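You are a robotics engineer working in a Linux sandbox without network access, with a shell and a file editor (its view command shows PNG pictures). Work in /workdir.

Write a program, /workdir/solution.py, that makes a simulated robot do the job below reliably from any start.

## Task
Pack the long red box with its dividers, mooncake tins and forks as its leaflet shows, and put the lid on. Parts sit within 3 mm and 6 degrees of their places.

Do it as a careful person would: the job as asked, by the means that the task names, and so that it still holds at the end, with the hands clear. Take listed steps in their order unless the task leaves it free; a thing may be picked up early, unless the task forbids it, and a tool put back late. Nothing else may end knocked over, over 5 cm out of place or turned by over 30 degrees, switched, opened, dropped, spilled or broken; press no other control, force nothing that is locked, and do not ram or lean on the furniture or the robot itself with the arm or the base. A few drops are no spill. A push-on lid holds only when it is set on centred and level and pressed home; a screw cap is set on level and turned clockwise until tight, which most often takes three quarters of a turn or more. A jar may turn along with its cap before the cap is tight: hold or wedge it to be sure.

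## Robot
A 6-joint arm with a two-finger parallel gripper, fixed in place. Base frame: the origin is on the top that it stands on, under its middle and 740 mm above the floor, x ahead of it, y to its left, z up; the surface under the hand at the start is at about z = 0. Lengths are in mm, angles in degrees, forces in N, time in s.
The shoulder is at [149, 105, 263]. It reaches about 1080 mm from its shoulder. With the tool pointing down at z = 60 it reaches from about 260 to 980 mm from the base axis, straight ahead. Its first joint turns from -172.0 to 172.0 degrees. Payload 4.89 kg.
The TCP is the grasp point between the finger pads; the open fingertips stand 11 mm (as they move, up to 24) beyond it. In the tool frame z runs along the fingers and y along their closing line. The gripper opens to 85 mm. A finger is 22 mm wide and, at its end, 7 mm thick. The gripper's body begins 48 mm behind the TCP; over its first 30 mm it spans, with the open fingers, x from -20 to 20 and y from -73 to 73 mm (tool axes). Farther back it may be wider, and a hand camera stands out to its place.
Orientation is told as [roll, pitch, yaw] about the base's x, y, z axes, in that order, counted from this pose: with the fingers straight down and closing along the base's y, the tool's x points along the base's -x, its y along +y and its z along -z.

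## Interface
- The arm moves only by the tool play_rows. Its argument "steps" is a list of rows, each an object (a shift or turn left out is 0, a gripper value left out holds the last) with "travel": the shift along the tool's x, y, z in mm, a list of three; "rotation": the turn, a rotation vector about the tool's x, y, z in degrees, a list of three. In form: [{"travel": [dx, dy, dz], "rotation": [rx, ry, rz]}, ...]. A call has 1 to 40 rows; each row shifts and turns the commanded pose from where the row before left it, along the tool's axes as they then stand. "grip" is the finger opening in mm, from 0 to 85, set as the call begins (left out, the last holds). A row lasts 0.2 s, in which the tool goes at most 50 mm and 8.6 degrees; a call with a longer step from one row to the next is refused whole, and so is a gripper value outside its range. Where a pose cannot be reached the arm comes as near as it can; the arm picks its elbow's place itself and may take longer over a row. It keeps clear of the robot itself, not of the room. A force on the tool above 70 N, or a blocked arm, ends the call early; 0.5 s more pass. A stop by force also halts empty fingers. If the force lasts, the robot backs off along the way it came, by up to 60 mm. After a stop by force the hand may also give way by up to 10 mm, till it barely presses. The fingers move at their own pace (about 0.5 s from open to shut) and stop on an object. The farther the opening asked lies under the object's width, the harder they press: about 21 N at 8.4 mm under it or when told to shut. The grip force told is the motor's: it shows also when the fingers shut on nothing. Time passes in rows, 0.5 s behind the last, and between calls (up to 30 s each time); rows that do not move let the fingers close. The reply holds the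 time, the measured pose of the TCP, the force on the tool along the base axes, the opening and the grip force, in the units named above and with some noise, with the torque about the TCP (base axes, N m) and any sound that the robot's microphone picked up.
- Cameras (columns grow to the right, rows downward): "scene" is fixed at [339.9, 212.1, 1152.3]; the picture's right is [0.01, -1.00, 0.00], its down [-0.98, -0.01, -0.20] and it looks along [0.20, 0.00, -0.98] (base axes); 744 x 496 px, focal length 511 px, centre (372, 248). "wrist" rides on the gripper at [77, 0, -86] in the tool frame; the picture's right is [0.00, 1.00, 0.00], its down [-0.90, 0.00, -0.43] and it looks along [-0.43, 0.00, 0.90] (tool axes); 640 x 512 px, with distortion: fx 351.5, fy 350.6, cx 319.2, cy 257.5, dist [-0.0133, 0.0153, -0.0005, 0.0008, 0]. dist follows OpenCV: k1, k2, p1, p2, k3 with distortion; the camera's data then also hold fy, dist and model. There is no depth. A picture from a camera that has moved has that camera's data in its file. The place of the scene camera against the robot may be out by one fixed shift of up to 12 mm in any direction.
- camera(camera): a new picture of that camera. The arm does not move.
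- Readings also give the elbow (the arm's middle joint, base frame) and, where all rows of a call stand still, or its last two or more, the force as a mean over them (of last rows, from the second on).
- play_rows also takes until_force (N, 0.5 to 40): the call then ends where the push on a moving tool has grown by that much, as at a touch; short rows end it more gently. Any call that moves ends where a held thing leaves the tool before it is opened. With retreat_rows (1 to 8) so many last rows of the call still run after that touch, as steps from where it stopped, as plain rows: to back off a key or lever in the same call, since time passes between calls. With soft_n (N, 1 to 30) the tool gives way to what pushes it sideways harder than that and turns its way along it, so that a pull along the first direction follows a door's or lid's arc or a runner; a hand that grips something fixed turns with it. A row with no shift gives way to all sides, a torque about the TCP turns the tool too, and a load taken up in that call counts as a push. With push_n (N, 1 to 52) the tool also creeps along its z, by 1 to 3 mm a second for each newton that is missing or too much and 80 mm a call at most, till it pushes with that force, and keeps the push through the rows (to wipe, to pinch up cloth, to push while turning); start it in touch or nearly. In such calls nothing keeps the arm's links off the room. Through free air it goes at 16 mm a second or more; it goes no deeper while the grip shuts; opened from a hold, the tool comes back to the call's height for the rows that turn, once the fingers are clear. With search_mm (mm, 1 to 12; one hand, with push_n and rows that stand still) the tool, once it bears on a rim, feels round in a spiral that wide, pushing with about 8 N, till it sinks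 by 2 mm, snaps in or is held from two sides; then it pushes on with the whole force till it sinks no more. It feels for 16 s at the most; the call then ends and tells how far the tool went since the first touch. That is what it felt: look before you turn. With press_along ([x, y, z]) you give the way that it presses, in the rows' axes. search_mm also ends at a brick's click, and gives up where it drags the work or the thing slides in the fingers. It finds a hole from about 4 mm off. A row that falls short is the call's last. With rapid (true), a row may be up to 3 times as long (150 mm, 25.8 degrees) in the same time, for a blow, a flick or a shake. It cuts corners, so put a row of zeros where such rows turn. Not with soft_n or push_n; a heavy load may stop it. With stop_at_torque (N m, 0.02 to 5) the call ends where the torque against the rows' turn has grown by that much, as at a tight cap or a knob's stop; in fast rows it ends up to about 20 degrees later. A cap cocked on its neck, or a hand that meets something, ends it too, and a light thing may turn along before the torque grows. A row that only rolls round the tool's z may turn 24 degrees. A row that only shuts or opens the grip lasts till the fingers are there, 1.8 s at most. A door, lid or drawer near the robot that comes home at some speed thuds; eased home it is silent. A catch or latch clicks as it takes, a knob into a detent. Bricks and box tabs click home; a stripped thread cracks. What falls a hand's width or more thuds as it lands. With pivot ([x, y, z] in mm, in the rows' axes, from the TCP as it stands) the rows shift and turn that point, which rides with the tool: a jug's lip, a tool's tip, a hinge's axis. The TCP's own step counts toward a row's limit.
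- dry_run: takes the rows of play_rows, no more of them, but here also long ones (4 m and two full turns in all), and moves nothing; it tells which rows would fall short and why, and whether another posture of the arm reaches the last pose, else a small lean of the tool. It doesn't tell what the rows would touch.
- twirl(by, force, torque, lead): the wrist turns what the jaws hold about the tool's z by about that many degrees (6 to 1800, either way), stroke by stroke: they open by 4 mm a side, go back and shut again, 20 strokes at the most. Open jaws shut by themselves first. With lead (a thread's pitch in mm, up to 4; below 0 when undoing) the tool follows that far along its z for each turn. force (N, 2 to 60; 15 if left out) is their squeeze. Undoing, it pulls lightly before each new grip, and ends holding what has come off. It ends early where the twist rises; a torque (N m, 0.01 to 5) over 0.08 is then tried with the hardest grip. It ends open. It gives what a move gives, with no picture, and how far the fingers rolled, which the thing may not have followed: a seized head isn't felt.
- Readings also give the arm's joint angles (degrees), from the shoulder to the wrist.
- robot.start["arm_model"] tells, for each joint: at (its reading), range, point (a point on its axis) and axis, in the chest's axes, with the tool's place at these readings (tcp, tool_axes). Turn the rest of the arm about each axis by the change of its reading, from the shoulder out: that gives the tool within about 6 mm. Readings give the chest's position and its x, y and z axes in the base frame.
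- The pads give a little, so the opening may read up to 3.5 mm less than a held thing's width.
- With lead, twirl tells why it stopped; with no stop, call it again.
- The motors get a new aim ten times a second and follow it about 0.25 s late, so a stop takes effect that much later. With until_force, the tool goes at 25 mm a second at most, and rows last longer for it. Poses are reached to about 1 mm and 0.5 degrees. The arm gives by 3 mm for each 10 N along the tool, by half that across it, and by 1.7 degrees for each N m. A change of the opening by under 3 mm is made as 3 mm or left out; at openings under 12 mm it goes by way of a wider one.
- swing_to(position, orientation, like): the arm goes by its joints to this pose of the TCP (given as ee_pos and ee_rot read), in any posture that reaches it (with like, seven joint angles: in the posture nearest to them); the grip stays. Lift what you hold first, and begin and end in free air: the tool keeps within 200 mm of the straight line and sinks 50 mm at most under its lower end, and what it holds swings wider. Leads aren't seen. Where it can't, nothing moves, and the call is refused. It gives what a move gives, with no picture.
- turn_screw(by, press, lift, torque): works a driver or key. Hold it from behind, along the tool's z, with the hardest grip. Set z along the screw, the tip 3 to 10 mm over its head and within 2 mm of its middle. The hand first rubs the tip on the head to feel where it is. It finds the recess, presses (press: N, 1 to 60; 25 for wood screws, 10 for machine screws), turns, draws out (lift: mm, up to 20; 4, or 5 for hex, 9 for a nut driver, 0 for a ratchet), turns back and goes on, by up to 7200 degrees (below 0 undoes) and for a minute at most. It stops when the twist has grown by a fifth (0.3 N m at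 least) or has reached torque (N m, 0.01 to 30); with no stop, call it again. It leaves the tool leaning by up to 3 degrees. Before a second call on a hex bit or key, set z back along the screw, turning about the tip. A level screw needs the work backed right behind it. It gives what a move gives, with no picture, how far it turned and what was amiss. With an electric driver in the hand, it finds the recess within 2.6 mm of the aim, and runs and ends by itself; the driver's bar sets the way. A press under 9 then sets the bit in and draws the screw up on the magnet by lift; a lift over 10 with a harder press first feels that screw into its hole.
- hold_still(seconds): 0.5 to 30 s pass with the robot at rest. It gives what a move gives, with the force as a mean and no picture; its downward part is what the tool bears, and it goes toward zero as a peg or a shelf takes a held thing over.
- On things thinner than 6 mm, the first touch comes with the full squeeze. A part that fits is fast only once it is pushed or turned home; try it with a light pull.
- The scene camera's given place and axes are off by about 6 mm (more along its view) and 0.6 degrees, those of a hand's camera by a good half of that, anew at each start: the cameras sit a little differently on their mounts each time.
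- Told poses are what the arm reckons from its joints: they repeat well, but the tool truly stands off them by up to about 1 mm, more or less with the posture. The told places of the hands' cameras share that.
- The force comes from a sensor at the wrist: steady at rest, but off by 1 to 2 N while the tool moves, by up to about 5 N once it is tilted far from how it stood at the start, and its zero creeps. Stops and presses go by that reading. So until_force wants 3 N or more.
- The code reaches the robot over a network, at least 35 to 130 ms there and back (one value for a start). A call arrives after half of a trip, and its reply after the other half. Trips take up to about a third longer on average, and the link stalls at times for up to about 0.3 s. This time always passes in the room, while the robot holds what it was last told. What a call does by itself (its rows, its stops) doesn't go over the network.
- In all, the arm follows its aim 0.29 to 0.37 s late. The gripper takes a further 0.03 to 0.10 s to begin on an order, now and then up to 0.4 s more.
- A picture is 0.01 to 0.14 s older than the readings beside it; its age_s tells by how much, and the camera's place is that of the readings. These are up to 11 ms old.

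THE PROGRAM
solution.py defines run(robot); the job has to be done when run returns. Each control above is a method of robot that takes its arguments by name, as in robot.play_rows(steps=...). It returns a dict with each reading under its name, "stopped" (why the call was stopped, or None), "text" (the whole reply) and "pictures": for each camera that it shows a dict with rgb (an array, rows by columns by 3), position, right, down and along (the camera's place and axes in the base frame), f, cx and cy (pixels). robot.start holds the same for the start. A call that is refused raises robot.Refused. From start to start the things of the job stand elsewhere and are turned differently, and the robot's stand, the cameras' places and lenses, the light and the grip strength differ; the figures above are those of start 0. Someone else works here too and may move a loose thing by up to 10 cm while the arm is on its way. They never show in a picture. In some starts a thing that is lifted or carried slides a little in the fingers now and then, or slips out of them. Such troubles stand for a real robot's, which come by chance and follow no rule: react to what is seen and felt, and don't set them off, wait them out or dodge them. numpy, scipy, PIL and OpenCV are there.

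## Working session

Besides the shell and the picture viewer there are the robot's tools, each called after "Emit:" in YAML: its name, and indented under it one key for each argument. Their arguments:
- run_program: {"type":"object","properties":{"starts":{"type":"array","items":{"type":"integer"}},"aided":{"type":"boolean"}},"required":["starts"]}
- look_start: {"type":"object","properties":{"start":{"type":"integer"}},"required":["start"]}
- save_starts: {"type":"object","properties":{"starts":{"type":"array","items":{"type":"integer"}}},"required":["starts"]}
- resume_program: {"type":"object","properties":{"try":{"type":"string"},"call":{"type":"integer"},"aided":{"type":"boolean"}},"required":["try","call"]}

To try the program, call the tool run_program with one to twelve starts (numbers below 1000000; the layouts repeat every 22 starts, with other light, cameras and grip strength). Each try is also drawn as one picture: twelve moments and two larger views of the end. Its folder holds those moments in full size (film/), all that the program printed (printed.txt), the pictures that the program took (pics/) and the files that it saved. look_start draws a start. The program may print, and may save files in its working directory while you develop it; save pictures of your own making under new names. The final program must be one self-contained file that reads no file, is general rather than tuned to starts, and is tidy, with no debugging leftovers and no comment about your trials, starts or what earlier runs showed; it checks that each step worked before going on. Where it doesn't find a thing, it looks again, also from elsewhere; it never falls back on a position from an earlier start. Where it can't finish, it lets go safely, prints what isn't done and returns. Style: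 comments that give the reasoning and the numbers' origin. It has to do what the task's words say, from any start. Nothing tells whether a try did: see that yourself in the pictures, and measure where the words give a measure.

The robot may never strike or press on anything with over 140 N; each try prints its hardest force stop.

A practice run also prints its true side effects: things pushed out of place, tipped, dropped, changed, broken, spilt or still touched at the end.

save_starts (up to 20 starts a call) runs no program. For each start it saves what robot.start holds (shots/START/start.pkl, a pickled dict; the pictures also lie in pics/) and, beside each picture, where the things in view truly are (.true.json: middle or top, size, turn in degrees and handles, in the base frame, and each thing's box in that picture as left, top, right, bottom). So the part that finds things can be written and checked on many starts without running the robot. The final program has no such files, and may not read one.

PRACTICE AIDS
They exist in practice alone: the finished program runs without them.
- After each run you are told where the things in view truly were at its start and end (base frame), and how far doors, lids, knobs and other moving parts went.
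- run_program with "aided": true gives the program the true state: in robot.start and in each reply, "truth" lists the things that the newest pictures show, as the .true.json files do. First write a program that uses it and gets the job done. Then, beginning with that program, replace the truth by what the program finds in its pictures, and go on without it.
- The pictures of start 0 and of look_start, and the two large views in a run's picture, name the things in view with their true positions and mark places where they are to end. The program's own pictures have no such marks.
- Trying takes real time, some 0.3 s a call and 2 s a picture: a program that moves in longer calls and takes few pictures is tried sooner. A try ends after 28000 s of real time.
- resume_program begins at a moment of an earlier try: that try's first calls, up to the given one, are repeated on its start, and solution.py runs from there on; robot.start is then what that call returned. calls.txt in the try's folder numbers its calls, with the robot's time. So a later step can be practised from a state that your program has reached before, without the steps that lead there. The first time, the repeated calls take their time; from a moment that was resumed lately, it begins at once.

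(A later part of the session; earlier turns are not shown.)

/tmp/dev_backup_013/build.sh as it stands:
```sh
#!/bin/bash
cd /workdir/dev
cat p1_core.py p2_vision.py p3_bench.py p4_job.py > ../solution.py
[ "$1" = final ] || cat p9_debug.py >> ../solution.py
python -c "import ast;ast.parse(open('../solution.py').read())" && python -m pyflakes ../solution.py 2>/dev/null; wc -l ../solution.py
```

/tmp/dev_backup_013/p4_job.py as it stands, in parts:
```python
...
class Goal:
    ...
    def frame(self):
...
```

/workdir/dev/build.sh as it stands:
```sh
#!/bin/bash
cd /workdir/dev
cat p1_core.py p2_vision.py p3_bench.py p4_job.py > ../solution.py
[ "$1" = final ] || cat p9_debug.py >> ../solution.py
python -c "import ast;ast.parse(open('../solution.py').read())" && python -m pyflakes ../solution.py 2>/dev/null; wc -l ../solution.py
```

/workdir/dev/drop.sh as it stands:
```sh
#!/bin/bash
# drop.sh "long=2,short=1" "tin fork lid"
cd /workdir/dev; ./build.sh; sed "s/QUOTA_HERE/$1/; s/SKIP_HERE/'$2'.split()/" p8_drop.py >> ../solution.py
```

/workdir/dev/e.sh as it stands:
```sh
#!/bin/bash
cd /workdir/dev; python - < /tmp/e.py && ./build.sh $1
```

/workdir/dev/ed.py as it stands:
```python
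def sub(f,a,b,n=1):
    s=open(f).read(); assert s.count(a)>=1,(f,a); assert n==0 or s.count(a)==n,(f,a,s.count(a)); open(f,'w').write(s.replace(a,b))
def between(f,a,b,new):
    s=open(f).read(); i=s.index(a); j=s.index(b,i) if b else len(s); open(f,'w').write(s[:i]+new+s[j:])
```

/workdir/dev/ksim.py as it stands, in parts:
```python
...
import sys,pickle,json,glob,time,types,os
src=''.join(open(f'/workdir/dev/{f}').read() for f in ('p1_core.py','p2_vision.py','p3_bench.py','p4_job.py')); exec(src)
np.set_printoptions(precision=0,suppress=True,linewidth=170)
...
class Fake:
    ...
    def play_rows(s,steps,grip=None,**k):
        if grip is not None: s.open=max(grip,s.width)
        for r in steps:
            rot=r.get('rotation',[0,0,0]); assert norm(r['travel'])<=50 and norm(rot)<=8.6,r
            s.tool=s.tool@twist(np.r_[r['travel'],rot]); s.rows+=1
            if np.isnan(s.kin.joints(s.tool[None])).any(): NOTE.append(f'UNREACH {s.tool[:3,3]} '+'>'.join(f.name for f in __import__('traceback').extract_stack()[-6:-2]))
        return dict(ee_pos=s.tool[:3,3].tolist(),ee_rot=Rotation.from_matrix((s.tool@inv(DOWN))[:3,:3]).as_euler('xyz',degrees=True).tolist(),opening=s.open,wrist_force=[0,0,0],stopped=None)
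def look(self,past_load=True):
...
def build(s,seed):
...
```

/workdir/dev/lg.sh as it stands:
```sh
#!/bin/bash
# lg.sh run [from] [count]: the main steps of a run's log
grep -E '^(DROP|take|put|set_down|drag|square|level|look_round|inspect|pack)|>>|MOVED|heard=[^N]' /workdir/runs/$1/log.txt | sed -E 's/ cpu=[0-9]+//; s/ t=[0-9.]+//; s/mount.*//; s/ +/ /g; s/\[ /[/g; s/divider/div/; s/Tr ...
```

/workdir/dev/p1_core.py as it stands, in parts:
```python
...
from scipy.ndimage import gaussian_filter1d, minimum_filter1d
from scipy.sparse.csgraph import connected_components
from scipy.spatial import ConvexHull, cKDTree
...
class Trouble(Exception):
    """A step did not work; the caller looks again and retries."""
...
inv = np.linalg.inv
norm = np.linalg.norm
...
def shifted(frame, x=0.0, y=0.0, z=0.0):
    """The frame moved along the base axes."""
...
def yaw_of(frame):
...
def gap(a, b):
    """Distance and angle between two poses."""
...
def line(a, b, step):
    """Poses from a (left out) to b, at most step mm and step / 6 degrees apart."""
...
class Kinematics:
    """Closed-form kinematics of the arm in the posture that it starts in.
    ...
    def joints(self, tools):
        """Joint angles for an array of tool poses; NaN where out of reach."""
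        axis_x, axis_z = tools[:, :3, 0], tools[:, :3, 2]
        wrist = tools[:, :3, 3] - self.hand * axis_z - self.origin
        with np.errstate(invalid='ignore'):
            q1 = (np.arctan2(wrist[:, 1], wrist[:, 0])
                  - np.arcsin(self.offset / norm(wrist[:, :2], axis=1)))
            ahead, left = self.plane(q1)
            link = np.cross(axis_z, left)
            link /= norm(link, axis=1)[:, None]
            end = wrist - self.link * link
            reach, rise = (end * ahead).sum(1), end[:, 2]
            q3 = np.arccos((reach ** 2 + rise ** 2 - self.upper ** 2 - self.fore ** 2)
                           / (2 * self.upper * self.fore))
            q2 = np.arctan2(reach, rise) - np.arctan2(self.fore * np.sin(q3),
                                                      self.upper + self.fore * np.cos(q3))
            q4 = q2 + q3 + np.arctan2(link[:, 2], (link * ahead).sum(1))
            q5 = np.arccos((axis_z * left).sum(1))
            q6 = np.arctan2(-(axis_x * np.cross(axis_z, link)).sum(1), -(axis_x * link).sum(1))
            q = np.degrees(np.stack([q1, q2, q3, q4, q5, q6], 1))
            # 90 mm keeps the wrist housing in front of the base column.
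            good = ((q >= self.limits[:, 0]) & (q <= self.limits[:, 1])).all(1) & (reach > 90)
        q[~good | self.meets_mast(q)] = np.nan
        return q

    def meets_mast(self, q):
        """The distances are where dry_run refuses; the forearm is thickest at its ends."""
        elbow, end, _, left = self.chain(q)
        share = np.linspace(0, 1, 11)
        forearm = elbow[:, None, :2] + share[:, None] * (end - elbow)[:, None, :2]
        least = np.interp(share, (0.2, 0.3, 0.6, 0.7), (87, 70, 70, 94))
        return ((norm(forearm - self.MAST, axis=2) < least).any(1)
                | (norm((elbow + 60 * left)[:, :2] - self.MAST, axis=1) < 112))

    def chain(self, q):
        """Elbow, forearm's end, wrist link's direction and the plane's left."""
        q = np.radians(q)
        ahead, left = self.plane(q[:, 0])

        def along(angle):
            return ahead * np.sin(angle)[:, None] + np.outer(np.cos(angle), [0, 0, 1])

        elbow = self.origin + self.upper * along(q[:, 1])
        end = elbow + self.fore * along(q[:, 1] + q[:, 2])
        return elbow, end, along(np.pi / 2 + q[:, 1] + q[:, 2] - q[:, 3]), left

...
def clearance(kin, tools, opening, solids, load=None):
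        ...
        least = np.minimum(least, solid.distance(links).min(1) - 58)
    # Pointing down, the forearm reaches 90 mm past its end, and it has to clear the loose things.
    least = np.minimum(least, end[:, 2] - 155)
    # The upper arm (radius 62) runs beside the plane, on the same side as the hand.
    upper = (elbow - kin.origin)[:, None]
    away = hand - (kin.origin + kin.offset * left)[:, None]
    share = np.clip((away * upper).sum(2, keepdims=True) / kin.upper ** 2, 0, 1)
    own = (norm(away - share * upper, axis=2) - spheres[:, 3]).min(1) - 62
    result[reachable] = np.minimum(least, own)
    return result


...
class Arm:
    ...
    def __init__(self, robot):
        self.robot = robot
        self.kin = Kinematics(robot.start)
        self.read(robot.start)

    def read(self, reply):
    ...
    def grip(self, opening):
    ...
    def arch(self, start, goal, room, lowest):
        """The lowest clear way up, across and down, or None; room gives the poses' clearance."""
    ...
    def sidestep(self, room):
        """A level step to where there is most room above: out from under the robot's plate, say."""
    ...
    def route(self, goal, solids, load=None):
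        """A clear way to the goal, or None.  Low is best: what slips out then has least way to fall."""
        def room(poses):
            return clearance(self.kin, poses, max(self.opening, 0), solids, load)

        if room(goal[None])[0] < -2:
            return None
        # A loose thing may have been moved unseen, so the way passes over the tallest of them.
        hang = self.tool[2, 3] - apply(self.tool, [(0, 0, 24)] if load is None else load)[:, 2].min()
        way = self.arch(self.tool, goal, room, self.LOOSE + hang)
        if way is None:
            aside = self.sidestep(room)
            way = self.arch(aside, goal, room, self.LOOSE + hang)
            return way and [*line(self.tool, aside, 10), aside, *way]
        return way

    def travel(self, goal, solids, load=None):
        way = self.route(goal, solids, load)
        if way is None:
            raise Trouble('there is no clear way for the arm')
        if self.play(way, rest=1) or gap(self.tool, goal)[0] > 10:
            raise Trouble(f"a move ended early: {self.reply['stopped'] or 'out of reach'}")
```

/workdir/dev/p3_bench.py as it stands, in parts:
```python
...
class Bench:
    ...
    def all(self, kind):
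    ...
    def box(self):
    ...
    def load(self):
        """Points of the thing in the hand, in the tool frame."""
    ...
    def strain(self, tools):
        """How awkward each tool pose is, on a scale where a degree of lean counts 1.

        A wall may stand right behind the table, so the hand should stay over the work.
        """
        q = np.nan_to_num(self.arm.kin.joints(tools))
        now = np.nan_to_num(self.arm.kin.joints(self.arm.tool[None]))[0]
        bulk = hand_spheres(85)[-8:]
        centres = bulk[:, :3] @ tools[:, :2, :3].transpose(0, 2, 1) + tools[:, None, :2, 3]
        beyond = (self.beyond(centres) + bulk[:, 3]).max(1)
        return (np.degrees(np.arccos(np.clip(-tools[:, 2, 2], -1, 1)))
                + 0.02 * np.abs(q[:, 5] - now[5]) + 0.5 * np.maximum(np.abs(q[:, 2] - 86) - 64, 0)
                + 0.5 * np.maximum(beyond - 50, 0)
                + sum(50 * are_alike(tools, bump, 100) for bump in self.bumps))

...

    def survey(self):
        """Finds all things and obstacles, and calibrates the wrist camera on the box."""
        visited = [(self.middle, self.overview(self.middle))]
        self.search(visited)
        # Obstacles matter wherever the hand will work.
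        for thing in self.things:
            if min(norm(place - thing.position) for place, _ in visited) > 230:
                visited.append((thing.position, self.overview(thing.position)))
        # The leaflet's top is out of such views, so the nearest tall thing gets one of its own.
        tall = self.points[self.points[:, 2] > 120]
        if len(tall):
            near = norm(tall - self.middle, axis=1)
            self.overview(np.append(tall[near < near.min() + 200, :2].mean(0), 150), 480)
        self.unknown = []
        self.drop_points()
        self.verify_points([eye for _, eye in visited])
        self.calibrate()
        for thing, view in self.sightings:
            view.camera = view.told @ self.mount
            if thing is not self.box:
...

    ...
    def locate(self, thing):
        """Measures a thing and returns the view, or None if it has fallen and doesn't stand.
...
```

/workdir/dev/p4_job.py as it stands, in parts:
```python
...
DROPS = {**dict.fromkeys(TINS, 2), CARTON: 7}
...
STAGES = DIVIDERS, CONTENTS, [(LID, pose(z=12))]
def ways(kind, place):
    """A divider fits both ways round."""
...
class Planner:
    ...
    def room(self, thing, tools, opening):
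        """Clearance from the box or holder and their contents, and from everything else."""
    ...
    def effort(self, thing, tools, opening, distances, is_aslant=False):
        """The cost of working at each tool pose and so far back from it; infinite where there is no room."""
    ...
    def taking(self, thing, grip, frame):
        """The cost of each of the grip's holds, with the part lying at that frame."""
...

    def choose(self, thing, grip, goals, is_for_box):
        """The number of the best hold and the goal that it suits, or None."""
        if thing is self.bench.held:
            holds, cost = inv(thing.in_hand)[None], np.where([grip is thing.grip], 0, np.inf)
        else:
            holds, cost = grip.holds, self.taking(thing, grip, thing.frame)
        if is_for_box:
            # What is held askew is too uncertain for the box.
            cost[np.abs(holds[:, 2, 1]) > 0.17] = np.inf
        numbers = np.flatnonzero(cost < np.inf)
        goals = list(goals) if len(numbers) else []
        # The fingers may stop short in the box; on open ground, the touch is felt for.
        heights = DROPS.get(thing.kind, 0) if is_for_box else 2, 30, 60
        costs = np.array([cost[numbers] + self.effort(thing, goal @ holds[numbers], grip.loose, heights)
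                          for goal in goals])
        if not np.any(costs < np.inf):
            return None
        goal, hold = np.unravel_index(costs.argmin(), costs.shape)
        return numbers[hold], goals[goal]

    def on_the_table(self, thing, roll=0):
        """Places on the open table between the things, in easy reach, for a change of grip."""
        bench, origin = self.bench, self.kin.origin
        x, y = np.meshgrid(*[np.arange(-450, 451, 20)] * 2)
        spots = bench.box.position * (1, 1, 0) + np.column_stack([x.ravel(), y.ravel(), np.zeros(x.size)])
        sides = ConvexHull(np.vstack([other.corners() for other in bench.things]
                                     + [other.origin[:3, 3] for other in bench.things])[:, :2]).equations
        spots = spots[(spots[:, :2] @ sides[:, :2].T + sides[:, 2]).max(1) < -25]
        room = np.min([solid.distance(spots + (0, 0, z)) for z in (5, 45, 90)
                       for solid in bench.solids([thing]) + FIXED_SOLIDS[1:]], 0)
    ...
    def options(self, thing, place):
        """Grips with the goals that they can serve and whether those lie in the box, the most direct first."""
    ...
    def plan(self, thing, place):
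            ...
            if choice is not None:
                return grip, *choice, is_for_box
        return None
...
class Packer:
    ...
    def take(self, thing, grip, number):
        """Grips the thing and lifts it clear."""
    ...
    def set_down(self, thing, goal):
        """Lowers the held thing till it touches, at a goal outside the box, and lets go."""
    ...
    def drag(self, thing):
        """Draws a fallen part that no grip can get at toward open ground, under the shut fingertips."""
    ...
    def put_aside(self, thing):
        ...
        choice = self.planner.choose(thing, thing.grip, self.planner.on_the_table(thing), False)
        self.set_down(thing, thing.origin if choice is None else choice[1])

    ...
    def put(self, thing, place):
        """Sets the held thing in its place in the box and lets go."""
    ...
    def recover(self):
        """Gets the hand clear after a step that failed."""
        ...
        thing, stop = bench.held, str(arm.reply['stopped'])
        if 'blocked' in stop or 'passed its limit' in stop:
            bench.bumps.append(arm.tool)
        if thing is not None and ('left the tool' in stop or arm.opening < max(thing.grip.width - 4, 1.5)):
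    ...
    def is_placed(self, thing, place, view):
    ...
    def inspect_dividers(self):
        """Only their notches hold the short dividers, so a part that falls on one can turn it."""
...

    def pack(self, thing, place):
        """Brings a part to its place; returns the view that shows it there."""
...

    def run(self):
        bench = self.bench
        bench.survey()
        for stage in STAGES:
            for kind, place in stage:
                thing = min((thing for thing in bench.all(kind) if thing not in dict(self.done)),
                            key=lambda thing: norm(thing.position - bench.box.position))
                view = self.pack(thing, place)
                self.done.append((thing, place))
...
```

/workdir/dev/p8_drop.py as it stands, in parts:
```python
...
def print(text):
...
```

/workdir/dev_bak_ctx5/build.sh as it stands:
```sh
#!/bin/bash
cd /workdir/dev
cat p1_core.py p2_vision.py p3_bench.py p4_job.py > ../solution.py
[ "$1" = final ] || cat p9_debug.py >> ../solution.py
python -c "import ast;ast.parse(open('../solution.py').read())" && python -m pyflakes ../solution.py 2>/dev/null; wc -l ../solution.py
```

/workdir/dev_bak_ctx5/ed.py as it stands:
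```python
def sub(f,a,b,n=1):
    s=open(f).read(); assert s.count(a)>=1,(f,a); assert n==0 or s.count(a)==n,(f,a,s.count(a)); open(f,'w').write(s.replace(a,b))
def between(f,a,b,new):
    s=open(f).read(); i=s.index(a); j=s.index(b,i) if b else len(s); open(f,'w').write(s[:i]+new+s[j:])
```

```bash
cd /workdir/dev; cat > /tmp/e.py <<'EOF'
from ed import *
sub('p1_core.py',"q[~good | self.meets_mast(q)] = np.nan","q[~good | (self.mast_room(q) < 0)] = np.nan")
between('p1_core.py',"    def meets_mast(self, q):","    def chain(self, q):",'''    def mast_room(self, q):
        """How far forearm and elbow are from where dry_run refuses them for the mast.

        The forearm is thickest at its ends, and the elbow's housing reaches 185 mm to the left.
        """
        elbow, end, _, left = self.chain(q)
        share = np.linspace(0, 1, 11)[:, None, None]
        least = np.interp(share[:, 0], (0.2, 0.3, 0.6, 0.7), (87, 70, 70, 94))
        forearm, housing = (norm((elbow + share * run)[..., :2] - self.MAST, axis=2)
                            for run in (end - elbow, 185 * left))
        return np.minimum(forearm - least, housing - 105).min(0)

''')
sub('p1_core.py',"    result[reachable] = np.minimum(least, own)","    result[reachable] = np.min([least, own, kin.mast_room(q[reachable]) + 5], 0)")
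sub('p1_core.py',"""        self.kin = Kinematics(robot.start)
""","""        self.kin = Kinematics(robot.start)
        self.trail = []     # the poses from which it has travelled
""")
sub('p1_core.py',"""        if way is None:
            aside = self.sidestep(room)
            way = self.arch(aside, goal, room, self.LOOSE + hang)
            return way and [*line(self.tool, aside, 10), aside, *way]
        return way
""","""        if way is not None:
            return way
        aside = self.sidestep(room)
        way = self.arch(aside, goal, room, self.LOOSE + hang)
        if way is not None:
            return [*line(self.tool, aside, 10), aside, *way]
        # Out of a nook beside the mast, the only way may be the one that led in.
        for earlier in [tool for tool in self.trail[::-1] if gap(tool, self.tool)[0] > 60][:2]:
            back = self.arch(self.tool, earlier, room, self.LOOSE + hang)
            way = back and self.arch(earlier, goal, room, self.LOOSE + hang)
            if way:
                return back + way
        return None
""")
sub('p1_core.py',"""            raise Trouble('there is no clear way for the arm')
""","""            raise Trouble('there is no clear way for the arm')
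        self.trail.append(self.tool)
""")
EOF
./e.sh; (python ksim.py 0 0 1 2 3 4 5 6 7 8 9 10 > /tmp/k0.txt & python ksim.py 0 11 12 13 14 15 16 17 18 19 20 21 > /tmp/k1.txt; wait); cat /tmp/k0.txt /tmp/k1.txt | cut -c1-260
```

```text
2403 ../solution.py
0 ok 14s pts 19682 rows 1554 ['short divider plain lean 20 off 17', 'blue tin plain lean 20 off 0']
1 ok 14s pts 17694 rows 1525 ['gold tin plain lean 20 off 0', 'green tin plain lean 30 off 0']
2 ok 13s pts 17952 rows 1482 ['green tin plain lean 20 off 0']
3 ok 12s pts 16488 rows 1435 ['blue tin plain lean 20 off 0', 'green tin plain lean 30 off 0']
4 ok 58s pts 18595 rows 1607 ['UNREACH [ 284. -135.   59.] run>pack>put><lambda>', 'UNREACH [ 284. -135.   59.] put>let_go>let_go>grip', 'fork carton plain lean 12 off 48', 'take fork carton [  45. -398.    0.]', 'Trying again: there is no clear way for the ar
5 ok 30s pts 14985 rows 1595 ['gold tin plain lean 30 off 0', 'green tin plain lean 40 off 0', 'regrip green tin z0 tilt 0']
6 ok 14s pts 19632 rows 1482 ['red tin plain lean 20 off 0', 'blue tin plain lean 30 off 0']
7 ok 41s pts 21045 rows 1493 ['red tin plain lean 20 off 0', 'green tin plain lean 20 off 0', 'fork carton plain lean 20 off 0']
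8 ok 40s pts 20025 rows 1529 ['blue tin plain lean 30 off 0', 'green tin plain lean 20 off 0', 'fork carton plain lean 30 off 48']
9 ok 14s pts 18854 rows 1481 ['red tin plain lean 20 off 0']
10 ok 41s pts 20612 rows 1507 ['gold tin plain lean 40 off 0', 'fork carton plain lean 20 off 0']
11 ok 15s pts 24654 rows 1427 ['gold tin plain lean 30 off 0']
12 ok 14s pts 16178 rows 1499 ['long divider plain lean 20 off 70', 'short divider plain lean 20 off 25', 'fork carton plain lean 30 off 0']
13 FAIL the red tin could not be put in its place 48s pts 17674 rows 854 ['gold tin plain lean 30 off 0', 'red tin plain lean 20 off 0', 'Trying again: there is no clear way for the arm']
14 ok 18s pts 16163 rows 1481 ['short divider plain lean 20 off 17', 'red tin plain lean 20 off 0', 'fork carton plain lean 30 off 12']
15 ok 42s pts 17780 rows 1559 ['gold tin plain lean 20 off 0', 'red tin plain lean 20 off 0']
16 ok 26s pts 21712 rows 1565 ['gold tin plain lean 40 off 0', 'fork carton plain lean 12 off 12']
17 ok 13s pts 18176 rows 1408 ['fork carton plain lean 20 off 0']
18 ok 31s pts 17695 rows 1454 []
19 ok 42s pts 14848 rows 1559 ['short divider plain lean 20 off 17', 'gold tin plain lean 20 off 0', 'fork carton plain lean 23 off 36', 'regrip fork carton z0 tilt 0']
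20 FAIL the short divider could not be put in its place 92s pts 20879 rows 608 ['short divider plain lean 30 off 41', 'short divider plain lean 30 off 33', 'take short divider [  61. -436.    5.]', 'Trying again: there is no clear way for the arm']
21 ok 12s pts 18707 rows 1529 []
```

```bash
cd /workdir/dev; cat > /tmp/e.py <<'EOF'
from ed import *
sub('p1_core.py',"    result[reachable] = np.min([least, own, kin.mast_room(q[reachable]) + 5], 0)","    result[reachable] = np.minimum(least, own)")
sub('p1_core.py',"housing - 105","housing - 108")
sub('p3_bench.py',"""                + 0.5 * np.maximum(beyond - 50, 0)
""","""                + 0.5 * np.maximum(beyond - 50, 0) + 0.5 * np.maximum(15 - self.arm.kin.mast_room(q), 0)
""")
EOF
./e.sh; (python ksim.py 0 4 5 6 7 8 10  > /tmp/k0.txt & python ksim.py 0 13 15 16 19 20 > /tmp/k1.txt; wait); cat /tmp/k0.txt /tmp/k1.txt | cut -c1-330
```

```text
2403 ../solution.py
4 ok 44s pts 18595 rows 1574 ['UNREACH [ 284. -135.   59.] run>pack>put><lambda>', 'UNREACH [ 284. -135.   59.] put>let_go>let_go>grip', 'fork carton plain lean 12 off 48', 'regrip fork carton z0 tilt 0']
5 ok 31s pts 14985 rows 1552 ['gold tin plain lean 30 off 0', 'green tin plain lean 40 off 0', 'regrip green tin z0 tilt 0']
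6 ok 14s pts 19632 rows 1478 ['red tin plain lean 20 off 0', 'blue tin plain lean 30 off 0']
7 ok 38s pts 21045 rows 1493 ['red tin plain lean 20 off 0', 'green tin plain lean 20 off 0', 'fork carton plain lean 20 off 0']
8 ok 39s pts 20025 rows 1529 ['blue tin plain lean 30 off 0', 'green tin plain lean 20 off 0', 'fork carton plain lean 30 off 48']
10 ok 43s pts 20612 rows 1507 ['gold tin plain lean 40 off 0', 'fork carton plain lean 20 off 0']
13 FAIL the red tin could not be put in its place 47s pts 17674 rows 854 ['gold tin plain lean 30 off 0', 'red tin plain lean 20 off 0', 'Trying again: there is no clear way for the arm']
15 ok 42s pts 17780 rows 1559 ['gold tin plain lean 20 off 0', 'red tin plain lean 20 off 0']
16 ok 24s pts 21712 rows 1565 ['gold tin plain lean 40 off 0', 'fork carton plain lean 12 off 12']
19 ok 42s pts 14848 rows 1559 ['short divider plain lean 20 off 17', 'gold tin plain lean 20 off 0', 'fork carton plain lean 23 off 36', 'regrip fork carton z0 tilt 0']
20 FAIL the short divider could not be put in its place 11s pts 20879 rows 248 ['Trying again: no grip suits the short divider']
```

```bash
cd /workdir/dev; cat > /tmp/a.py <<'EOF'
exec(open('/workdir/dev/st.py').read())
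np.set_printoptions(precision=0,suppress=True)
P=build(20,0); b=P.bench; kin=b.arm.kin
print(b.box.position,yaw_of(b.box.frame),[t.position for t in b.all(SHORT)])
g=GRIPS[SHORT]
for t in b.all(SHORT):
    c=P.planner.taking(t,g,t.frame); print(np.isfinite(c).sum(),end=' ')
    for kind,place in DIVIDERS[1:]:
        print([int(np.isfinite(c+P.planner.effort(t,b.box.frame@w@g.holds,13,(0,30,60))).sum()) for w in ways(SHORT,place)],end=' ')
    print()
EOF
python - < /tmp/a.py; ls -d ../runs/*start20 ../runs/*start42
```

```text
[ 333. -168.    0.] -42.0 [array([  98., -287.,    5.]), array([  96., -437.,    5.]), array([  61., -436.,    5.])]
24 [0, 0] [19, 15] [19, 19] 
75 [18, 0] [73, 53] [75, 75] 
11 [8, 0] [8, 8] [8, 8] 
../runs/007_start20
../runs/020_start20
../runs/025_start42
../runs/026_start42
```

```bash
cd /workdir/dev; cat >> /tmp/a.py <<'EOF'
t=b.all(SHORT)[0]; c=P.planner.taking(t,g,t.frame); ok=np.isfinite(c)
for w in ways(SHORT,DIVIDERS[1][1]):
    tools=b.box.frame@w@g.holds[ok]
    q=kin.joints(tools); r=~np.isnan(q[:,0]); print(r.sum(),tools[0,:3,3]); 
    for z in (0,30,60):
        ex,ro=P.planner.room(t,shifted(tools[r],z=z),13); print(z,np.c_[ex,ro][:8].ravel())
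    print(q[r][:5])
EOF
python - < /tmp/a.py | tail -n +5
```

```text
5 [314. -69.  43.]
0 [-4. 17. -0. 17. -0. 17.  1. 17. -4. 17.]
30 [17. 47. 20. 47. 20. 47. 16. 47. 17. 47.]
60 [45. 59. 46. 59. 46. 59. 44. 59. 45. 59.]
[[-14.  24. 146. 149. 125. -56.]
 [-15.  24. 146. 150. 125. -56.]
 [-15.  24. 146. 150. 125. 124.]
 [-29.  17. 156. 168. 109. 104.]
 [-14.  24. 146. 149. 125. 124.]]
0 [ 233. -159.   43.]
0 []
30 []
60 []
[]
```

```bash
cd /workdir/dev; cat > /tmp/e.py <<'EOF'
from ed import *
between('p4_job.py','    def choose(self, thing, grip, goals, is_for_box):','    def on_the_table(','''    def choose(self, thing, grip, goals, is_for_box):
        """The cost and the number of the best hold, and the goal that it suits; None if none does."""
        if thing is self.bench.held:
            holds, cost = inv(thing.in_hand)[None], np.where([grip is thing.grip], 0, np.inf)
        else:
            holds, cost = grip.holds, self.taking(thing, grip, thing.frame)
        if is_for_box:
            # What is held askew is too uncertain for the box.
            cost[np.abs(holds[:, 2, 1]) > 0.17] = np.inf
        numbers = np.flatnonzero(cost < np.inf)
        goals = list(goals) if len(numbers) else []
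        # The fingers may stop short in the box; on open ground, the touch is felt for.
        heights = DROPS.get(thing.kind, 0) if is_for_box else 2, 30, 60
        costs = np.array([cost[numbers] + self.effort(thing, goal @ holds[numbers], grip.loose, heights)
                          for goal in goals])
        if not np.any(costs < np.inf):
            return None
        goal, hold = np.unravel_index(costs.argmin(), costs.shape)
        return costs.min(), numbers[hold], goals[goal]

    def pick(self, things, places):
        """Which of some like parts takes the first of their places, so that all of them go in with ease."""
        def cost(thing, place):
            choice = self.choose(thing, *next(self.options(thing, place)))
            return 500 if choice is None else choice[0]

        return things[linear_sum_assignment([[cost(thing, place) for thing in things] for place in places])[1][0]]

''')
sub('p4_job.py',"return grip, *choice, is_for_box","return grip, *choice[1:], is_for_box")
sub('p4_job.py',"thing.origin if choice is None else choice[1])","thing.origin if choice is None else choice[2])")
sub('p4_job.py',"""            for kind, place in stage:
                thing = min((thing for thing in bench.all(kind) if thing not in dict(self.done)),
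                            key=lambda thing: norm(thing.position - bench.box.position))
""","""            for number, (kind, place) in enumerate(stage):
                thing = self.planner.pick([thing for thing in bench.all(kind) if thing not in dict(self.done)],
                                          [later for like, later in stage[number:] if like is kind])
""")
sub('p1_core.py',"from scipy.sparse.csgraph","from scipy.optimize import linear_sum_assignment\nfrom scipy.sparse.csgraph")
EOF
./e.sh; (python ksim.py 0 20 4 5 19 > /tmp/k0.txt & python ksim.py 1 20 4 5 19 8 > /tmp/k1.txt; wait); cat /tmp/k0.txt /tmp/k1.txt | cut -c1-330
```

```text
2412 ../solution.py
20 ok 94s pts 20879 rows 1616 ['short divider plain lean 40 off 17', 'red tin plain lean 30 off 0', 'blue tin plain lean 20 off 0', 'fork carton plain lean 17 off 48', 'regrip fork carton z0 tilt 0']
4 ok 117s pts 18595 rows 1552 ['fork carton plain lean 12 off 48', 'regrip fork carton z0 tilt 0']
5 ok 74s pts 14985 rows 1561 ['gold tin plain lean 30 off 0', 'green tin plain lean 40 off 0', 'regrip green tin z0 tilt 0']
19 ok 102s pts 14848 rows 1562 ['short divider plain lean 20 off 17', 'gold tin plain lean 20 off 0', 'fork carton plain lean 23 off 36', 'regrip fork carton z0 tilt 0']
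20 ok 69s pts 20879 rows 1533 ['short divider plain lean 30 off 17', 'red tin plain lean 40 off 0', 'fork carton plain lean 30 off 12']
4 ok 87s pts 18595 rows 1632 ['blue tin plain lean 20 off 0', 'fork carton plain lean 12 off 12', 'regrip fork carton z0 tilt 0']
5 ok 81s pts 14985 rows 1567 ['gold tin plain lean 20 off 0', 'red tin plain lean 20 off 0', 'green tin plain lean 20 off 0', 'regrip green tin z0 tilt 0']
19 ok 94s pts 14848 rows 1444 ['gold tin plain lean 30 off 0', 'fork carton plain lean 20 off 12']
8 ok 101s pts 20025 rows 1467 ['short divider plain lean 20 off 17', 'blue tin plain lean 40 off 0', 'green tin plain lean 30 off 0', 'fork carton plain lean 30 off 48']
```

```bash
cd /workdir/dev; cat > /tmp/e.py <<'EOF'
from ed import *
sub('p4_job.py',"""        if 'blocked' in stop or 'passed its limit' in stop:
""","""        if 'blocked' in stop or 'passed its limit' in stop or 'out of reach' in arm.reply['text']:
""")
sub('p4_job.py',"""        bench.survey()
        for stage in STAGES:
""","""        self.persist(bench.survey, 3)
        for stage in STAGES:
""")
between('p4_job.py','    def pack(self, thing, place):','    def run(self):','''    def advance(self, thing, place):
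        """Takes a part one move nearer to its place; returns the view that shows it there, once it is."""
        bench = self.bench
        if bench.held is None:
            view = bench.locate(thing)
            if self.is_shaken and not thing.has_fallen:
                self.inspect_dividers()
            if self.is_placed(thing, place, view):
                return view
        plan = self.planner.plan(thing, place)
        if plan is None and thing.has_fallen and bench.held is None:
            return self.drag(thing)
        if plan is None:
            raise Trouble(f'no grip suits the {thing.kind}')
        grip, number, goal, is_for_box = plan
        if bench.held is None:
            self.take(thing, grip, number)
        return self.put(thing, inv(bench.box.frame) @ goal) if is_for_box else self.set_down(thing, goal)

    def persist(self, step, tries):
        """Repeats a step until it returns a result."""
        reason = 'it does not stay'
        for _ in range(tries):
            try:
                result = step()
                if result:
                    return result
            except Trouble as trouble:
                reason = trouble
                print(f'Trying again: {trouble}')
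                self.recover()
        raise Trouble(reason)

''')
EOF
grep -n "def pack" -A32 p4_job.py | head -5; grep -n "'text'" p*.py | head
```

```text
573:    def pack(self, thing, place):
574-        """Brings a part to its place; returns the view that shows it there."""
575-        bench = self.bench
576-        for _ in range(self.TRIES):
577-            try:
```

```bash
cd /workdir/dev; cat > /tmp/e.py <<'EOF'
from ed import *
sub('p4_job.py',"""        if 'blocked' in stop or 'passed its limit' in stop:
""","""        if 'blocked' in stop or 'passed its limit' in stop or 'out of reach' in arm.reply['text']:
""")
sub('p4_job.py',"""    def run(self):
        bench = self.bench
        bench.survey()
""","""    def survey(self):
        for _ in range(3):
            try:
                return self.bench.survey()
            except Trouble as trouble:
                print(f'Trying again: {trouble}')
                self.recover()
        raise Trouble('the table could not be surveyed')

    def run(self):
        bench = self.bench
        self.survey()
""")
sub('ksim.py',"stopped=None)","stopped=None,text='')")
EOF
./e.sh; python - <<'EOF'
import pickle
s=pickle.load(open('/workdir/shots/0/start.pkl','rb')); print([k for k in s])
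EOF
./drop.sh "lid=3" "long short tin fork"
```

```text
2421 ../solution.py
['stopped', 'text', 'time_s', 'ee_pos', 'ee_rot', 'wrist_force', 'torque', 'opening', 'grip_force', 'joint angles', 'elbow', 'chest position', 'chest axes', 'pictures', 'arm_model']
2421 ../solution.py
```

Emit:
run_program:
  starts: [53,54,55,50]
  aided: true

```text
start 53: the program ran to its end; ended at 436 s after 219 calls; force stops 0; side effects: none; picture: runs/030_start53/film.png
truly, at the start (base frame, mm): long red box middle [458.0, 225.0, 17.0], turned 142.0 degrees; long gold divider middle [434.0, -52.0, 18.0], turned -55.0 degrees; short gold divider middle [362.0, -11.0, 18.0], turned -55.0 degrees; short gold divider middle [448.0, -134.0, 18.0], turned -55.0 degrees; short gold divider middle [420.0, -154.0, 18.0], turned -55.0 degrees; fork carton middle [329.0, -34.0, 28.0], turned -145.0 degrees; red mooncake tin middle [985.0, 331.0, 21.0], turned -148.0 degrees; red mooncake tin middle [925.0, 424.0, 21.0], turned -133.0 degrees; gold mooncake tin middle [1002.0, 224.0, 21.0], turned -24.0 degrees; gold mooncake tin middle [822.0, 331.0, 21.0], turned 66.0 degrees; green mooncake tin middle [868.0, 247.0, 21.0], turned 12.0 degrees; green mooncake tin middle [758.0, 537.0, 21.0], turned 24.0 degrees; blue mooncake tin middle [556.0, 372.0, 21.0], turned -139.0 degrees; blue mooncake tin middle [939.0, 136.0, 21.0], turned -12.0 degrees; long red lid middle [695.0, 49.0, 32.0], turned -140.0 degrees
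truly, at the end (base frame, mm): long red box middle [458.0, 225.0, 17.0], turned 142.0 degrees; long gold divider middle [434.0, -52.0, 18.0], turned -55.0 degrees; short gold divider middle [448.0, -134.0, 18.0], turned -55.0 degrees; short gold divider middle [420.0, -154.0, 18.0], turned -55.0 degrees; red mooncake tin middle [985.0, 331.0, 21.0], turned -148.0 degrees; red mooncake tin middle [925.0, 424.0, 21.0], turned -133.0 degrees; gold mooncake tin middle [1002.0, 224.0, 21.0], turned -24.0 degrees; gold mooncake tin middle [822.0, 331.0, 21.0], turned 66.0 degrees; green mooncake tin middle [868.0, 247.0, 21.0], turned 12.0 degrees; green mooncake tin middle [758.0, 537.0, 21.0], turned 24.0 degrees; blue mooncake tin middle [556.0, 372.0, 21.0], turned -139.0 degrees; blue mooncake tin middle [939.0, 136.0, 21.0], turned -12.0 degrees; long red lid middle [457.0, 224.0, 44.0], turned 142.0 degrees; divider holder middle [399.0, -77.0, 7.0], turned -145.0 degrees
The box is packed and its lid is on.

start 54: the program ran to its end; ended at 450 s after 220 calls; force stops 0; side effects: none; picture: runs/030_start54/film.png
truly, at the start (base frame, mm): long red box middle [513.0, -159.0, 17.0], turned 107.0 degrees; long gold divider middle [295.0, -382.0, 18.0], turned -91.0 degrees; short gold divider middle [262.0, -306.0, 18.0], turned -91.0 degrees; short gold divider middle [259.0, -456.0, 18.0], turned -91.0 degrees; short gold divider middle [224.0, -456.0, 18.0], turned -91.0 degrees; fork carton middle [210.0, -143.0, 19.0], turned -150.0 degrees; red mooncake tin middle [835.0, -474.0, 21.0], turned -121.0 degrees; red mooncake tin middle [709.0, -416.0, 21.0], turned 39.0 degrees; gold mooncake tin middle [783.0, -231.0,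 21.0], turned -95.0 degrees; gold mooncake tin middle [961.0, -548.0, 21.0], turned 131.0 degrees; green mooncake tin middle [709.0, -328.0, 21.0], turned -16.0 degrees; green mooncake tin middle [896.0, -247.0, 21.0], turned 165.0 degrees; blue mooncake tin middle [703.0, -126.0, 21.0], turned 136.0 degrees; blue mooncake tin middle [773.0, -609.0, 21.0], turned -70.0 degrees; long red lid middle [482.0, -421.0, 32.0], turned -178.0 degrees; lantern post middle [80.0, -410.0, 53.0], turned -180.0 degrees
truly, at the end (base frame, mm): long red box middle [513.0, -159.0, 17.0], turned 107.0 degrees; long gold divider middle [295.0, -382.0, 18.0], turned -91.0 degrees; short gold divider middle [262.0, -306.0, 18.0], turned -91.0 degrees; short gold divider middle [259.0, -456.0, 18.0], turned -91.0 degrees; short gold divider middle [224.0, -456.0, 18.0], turned -91.0 degrees; fork carton middle [210.0, -143.0, 19.0], turned -150.0 degrees; red mooncake tin middle [835.0, -474.0, 21.0], turned -121.0 degrees; red mooncake tin middle [709.0, -416.0, 21.0], turned 39.0 degrees; gold mooncake tin middle [783.0, -231.0, 21.0], turned -95.0 degrees; gold mooncake tin middle [961.0, -548.0, 21.0], turned 131.0 degrees; green mooncake tin middle [709.0, -328.0, 21.0], turned -16.0 degrees; green mooncake tin middle [896.0, -247.0, 21.0], turned 165.0 degrees; blue mooncake tin middle [703.0, -126.0, 21.0], turned 136.0 degrees; blue mooncake tin middle [773.0, -609.0, 21.0], turned -70.0 degrees; long red lid middle [512.0, -159.0, 44.0], turned 107.0 degrees; divider holder middle [253.0, -381.0, 7.0], turned 179.0 degrees
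The box is packed and its lid is on.

start 55: the program ran to its end; ended at 467 s after 220 calls; force stops 0; side effects: none; picture: runs/030_start55/film.png
truly, at the start (base frame, mm): long red box middle [409.0, -143.0, 17.0], turned 90.0 degrees; long gold divider middle [230.0, -356.0, 18.0], turned -94.0 degrees; short gold divider middle [200.0, -279.0, 18.0], turned -94.0 degrees; short gold divider middle [189.0, -429.0, 18.0], turned -94.0 degrees; fork carton middle [160.0, -276.0, 28.0], turned 176.0 degrees; red mooncake tin middle [849.0, -534.0, 21.0], turned 81.0 degrees; red mooncake tin middle [694.0, -163.0, 21.0], turned 13.0 degrees; gold mooncake tin middle [768.0, -407.0, 21.0], turned 52.0 degrees; gold mooncake tin middle [995.0, -445.0, 21.0], turned -125.0 degrees; green mooncake tin middle [591.0, -177.0, 21.0], turned 83.0 degrees; green mooncake tin middle [734.0, -278.0, 21.0], turned 83.0 degrees; blue mooncake tin middle [809.0, -110.0, 21.0], turned -13.0 degrees; blue mooncake tin middle [815.0, -282.0, 21.0], turned -129.0 degrees; long red lid middle [446.0, -426.0, 32.0], turned -179.0 degrees; gift set leaflet middle [398.0, -647.0, 133.0], turned 176.0 degrees; divider holder middle [188.0, -354.0, 7.0], turned 176.0 degrees
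truly, at the end (base frame, mm): long red box middle [408.0, -143.0, 17.0], turned 90.0 degrees; long gold divider middle [230.0, -356.0, 18.0], turned -94.0 degrees; short gold divider middle [200.0, -279.0, 18.0], turned -94.0 degrees; short gold divider middle [189.0, -429.0, 18.0], turned -94.0 degrees; short gold divider middle [155.0, -426.0, 18.0], turned -94.0 degrees; fork carton middle [160.0, -276.0, 28.0], turned 176.0 degrees; red mooncake tin middle [849.0, -534.0, 21.0], turned 81.0 degrees; red mooncake tin middle [694.0, -163.0, 21.0], turned 13.0 degrees; gold mooncake tin middle [768.0, -407.0, 21.0], turned 52.0 degrees; gold mooncake tin middle [995.0, -445.0, 21.0], turned -125.0 degrees; green mooncake tin middle [591.0, -177.0, 21.0], turned 83.0 degrees; green mooncake tin middle [734.0, -278.0, 21.0], turned 83.0 degrees; blue mooncake tin middle [809.0, -110.0, 21.0], turned -13.0 degrees; blue mooncake tin middle [815.0, -282.0, 21.0], turned -129.0 degrees; long red lid middle [407.0, -143.0, 44.0], turned 90.0 degrees; divider holder middle [188.0, -354.0, 7.0], turned 176.0 degrees
The box is packed and its lid is on.

start 50: the program ran to its end; ended at 480 s after 246 calls; force stops 0; side effects: none; picture: runs/030_start50/film.png
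truly, at the start (base frame, mm): long red box middle [392.0, -59.0, 17.0], turned -39.0 degrees; long gold divider middle [542.0, -222.0, 18.0], turned 49.0 degrees; short gold divider middle [520.0, -302.0, 18.0], turned 49.0 degrees; short gold divider middle [618.0, -188.0, 18.0], turned 49.0 degrees; short gold divider middle [644.0, -211.0, 18.0], turned 49.0 degrees; fork carton middle [550.0, -328.0, 28.0], turned -41.0 degrees; red mooncake tin middle [266.0, 396.0, 21.0], turned -173.0 degrees; red mooncake tin middle [427.0, 265.0, 21.0], turned -66.0 degrees; gold mooncake tin middle [284.0, 140.0, 21.0], turned -131.0 degrees; gold mooncake tin middle [472.0, 484.0, 21.0], turned 129.0 degrees; green mooncake tin middle [404.0, 382.0, 21.0], turned 95.0 degrees; green mooncake tin middle [350.0, 223.0, 21.0], turned 66.0 degrees; blue mooncake tin middle [111.0, 439.0, 21.0], turned -20.0 degrees; long red lid middle [541.0, 79.0, 32.0], turned -45.0 degrees; gift set leaflet middle [764.0, 161.0, 133.0], turned -38.0 degrees
truly, at the end (base frame, mm): long red box middle [392.0, -60.0, 17.0], turned -39.0 degrees; long gold divider middle [542.0, -222.0, 18.0], turned 49.0 degrees; short gold divider middle [520.0, -302.0, 18.0], turned 49.0 degrees; short gold divider middle [618.0, -188.0, 18.0], turned 49.0 degrees; short gold divider middle [644.0, -211.0, 18.0], turned 49.0 degrees; fork carton middle [550.0, -328.0, 28.0], turned -41.0 degrees; red mooncake tin middle [266.0, 396.0, 21.0], turned -173.0 degrees; red mooncake tin middle [427.0, 265.0, 21.0], turned -66.0 degrees; gold mooncake tin middle [284.0, 140.0, 21.0], turned -131.0 degrees; gold mooncake tin middle [472.0, 484.0, 21.0], turned 129.0 degrees; green mooncake tin middle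 [404.0, 382.0, 21.0], turned 95.0 degrees; green mooncake tin middle [350.0, 223.0, 21.0], turned 66.0 degrees; blue mooncake tin middle [111.0, 439.0, 21.0], turned -20.0 degrees; long red lid middle [391.0, -60.0, 44.0], turned -39.0 degrees; divider holder middle [574.0, -249.0, 7.0], turned -41.0 degrees; lantern post middle [700.0, -318.0, 53.0], turned -45.0 degrees
The box is packed and its lid is on.
```

```bash
cd /workdir/runs; for r in 53 54 55 50; do ../dev/ls.sh 030_start$r 500; done; ../dev/lg.sh 030_start53 14 30 130
```

```text
DROP lid #67 at [616.3 119. ] in box frame [-188.8 -15. ], z40./15, down 0, DROP lid #113 at [531.9 168.8] in box frame [-92. -1.4], z55.4/0, down 0, DROP lid #159 at [587. 134.4] in box frame [-156.5 -9.1], z41.2/13, down 0, 

Mbox, DROP lid #68 at [492.6 -284.7] in box frame [-114.1 54.2], z39./15, down 0, DROP lid #114 at [512.5 -174.4] in box frame [-14.4 3.4], z55.6/0, down 0, DROP lid #160 at [489.2 -282.1] in box frame [-110.8 56.9], z41.8/14, down 0, 

Mlid, Mred, Mred, Mgold, Mgreen, Mgreen, Mblue, Mblue, Mdiv, Mgold, DROP lid #68 at [425.1 -345.7] in box frame [-202.4 -16.7], z43.3/10, down 0, DROP lid #114 at [435.8 -355.2] in box frame [-212. -27.4], z43.2/8, down 0, DROP lid #160 at [430.3 -349.8] in box frame [-206.4 -21.7], z43.3/8, down 0, 

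DROP lid #67 at [403. -40.5] in box frame [-2.8 20.5], z50.4/15, down 0, DROP lid #113 at [438.4 -24.9] in box frame [15.4 55. ], z48./15, down 0, DROP lid #159 at [501. 23.6] in box frame [33.5 132. ], z41.9/12, down 0, SLIP, z21.1/0, 

set_down #135 lid open 27.5 to [693.8 48.7 0. ] tilt 0
inspect_divs #144 
take #146 lid at [694.8 48.3 0. ] yaw -139.2 plain hold [0. 0. 68.9] yaw -90 lean 0 tool lean 0
put #156 open 27.5 grip 38.3
DROP lid #159 at [587. 134.4] in box frame [-156.5 -9.1]
look_round #172 [594.1 127.4 20. ] -> True lid middle [592.2 134.8 41.2] tilt 13 yaw 103
take #172 lid at [587.7 134.4 21.7] yaw 103.3 FALLEN tilt 13 plain hold [-0. -0. 68.9] yaw 90 lean 0 tool lean 13
set_down #181 lid open 27.5 to [693.3 49.8 0. ] tilt 0
inspect_divs #190 
take #192 lid at [694.5 49.1 0. ] yaw -139.4 plain hold [0. 0. 68.9] yaw -90 lean 0 tool lean 0
put #202 open 27.5 grip 37.3
 >> lid: 0.6 mm and 0.5 degrees from its place
 >> The box is packed and its lid is on.
```

```bash
cd /workdir/dev; ./drop.sh "long=2,short=1" "tin fork lid"
```

```text
2421 ../solution.py
```

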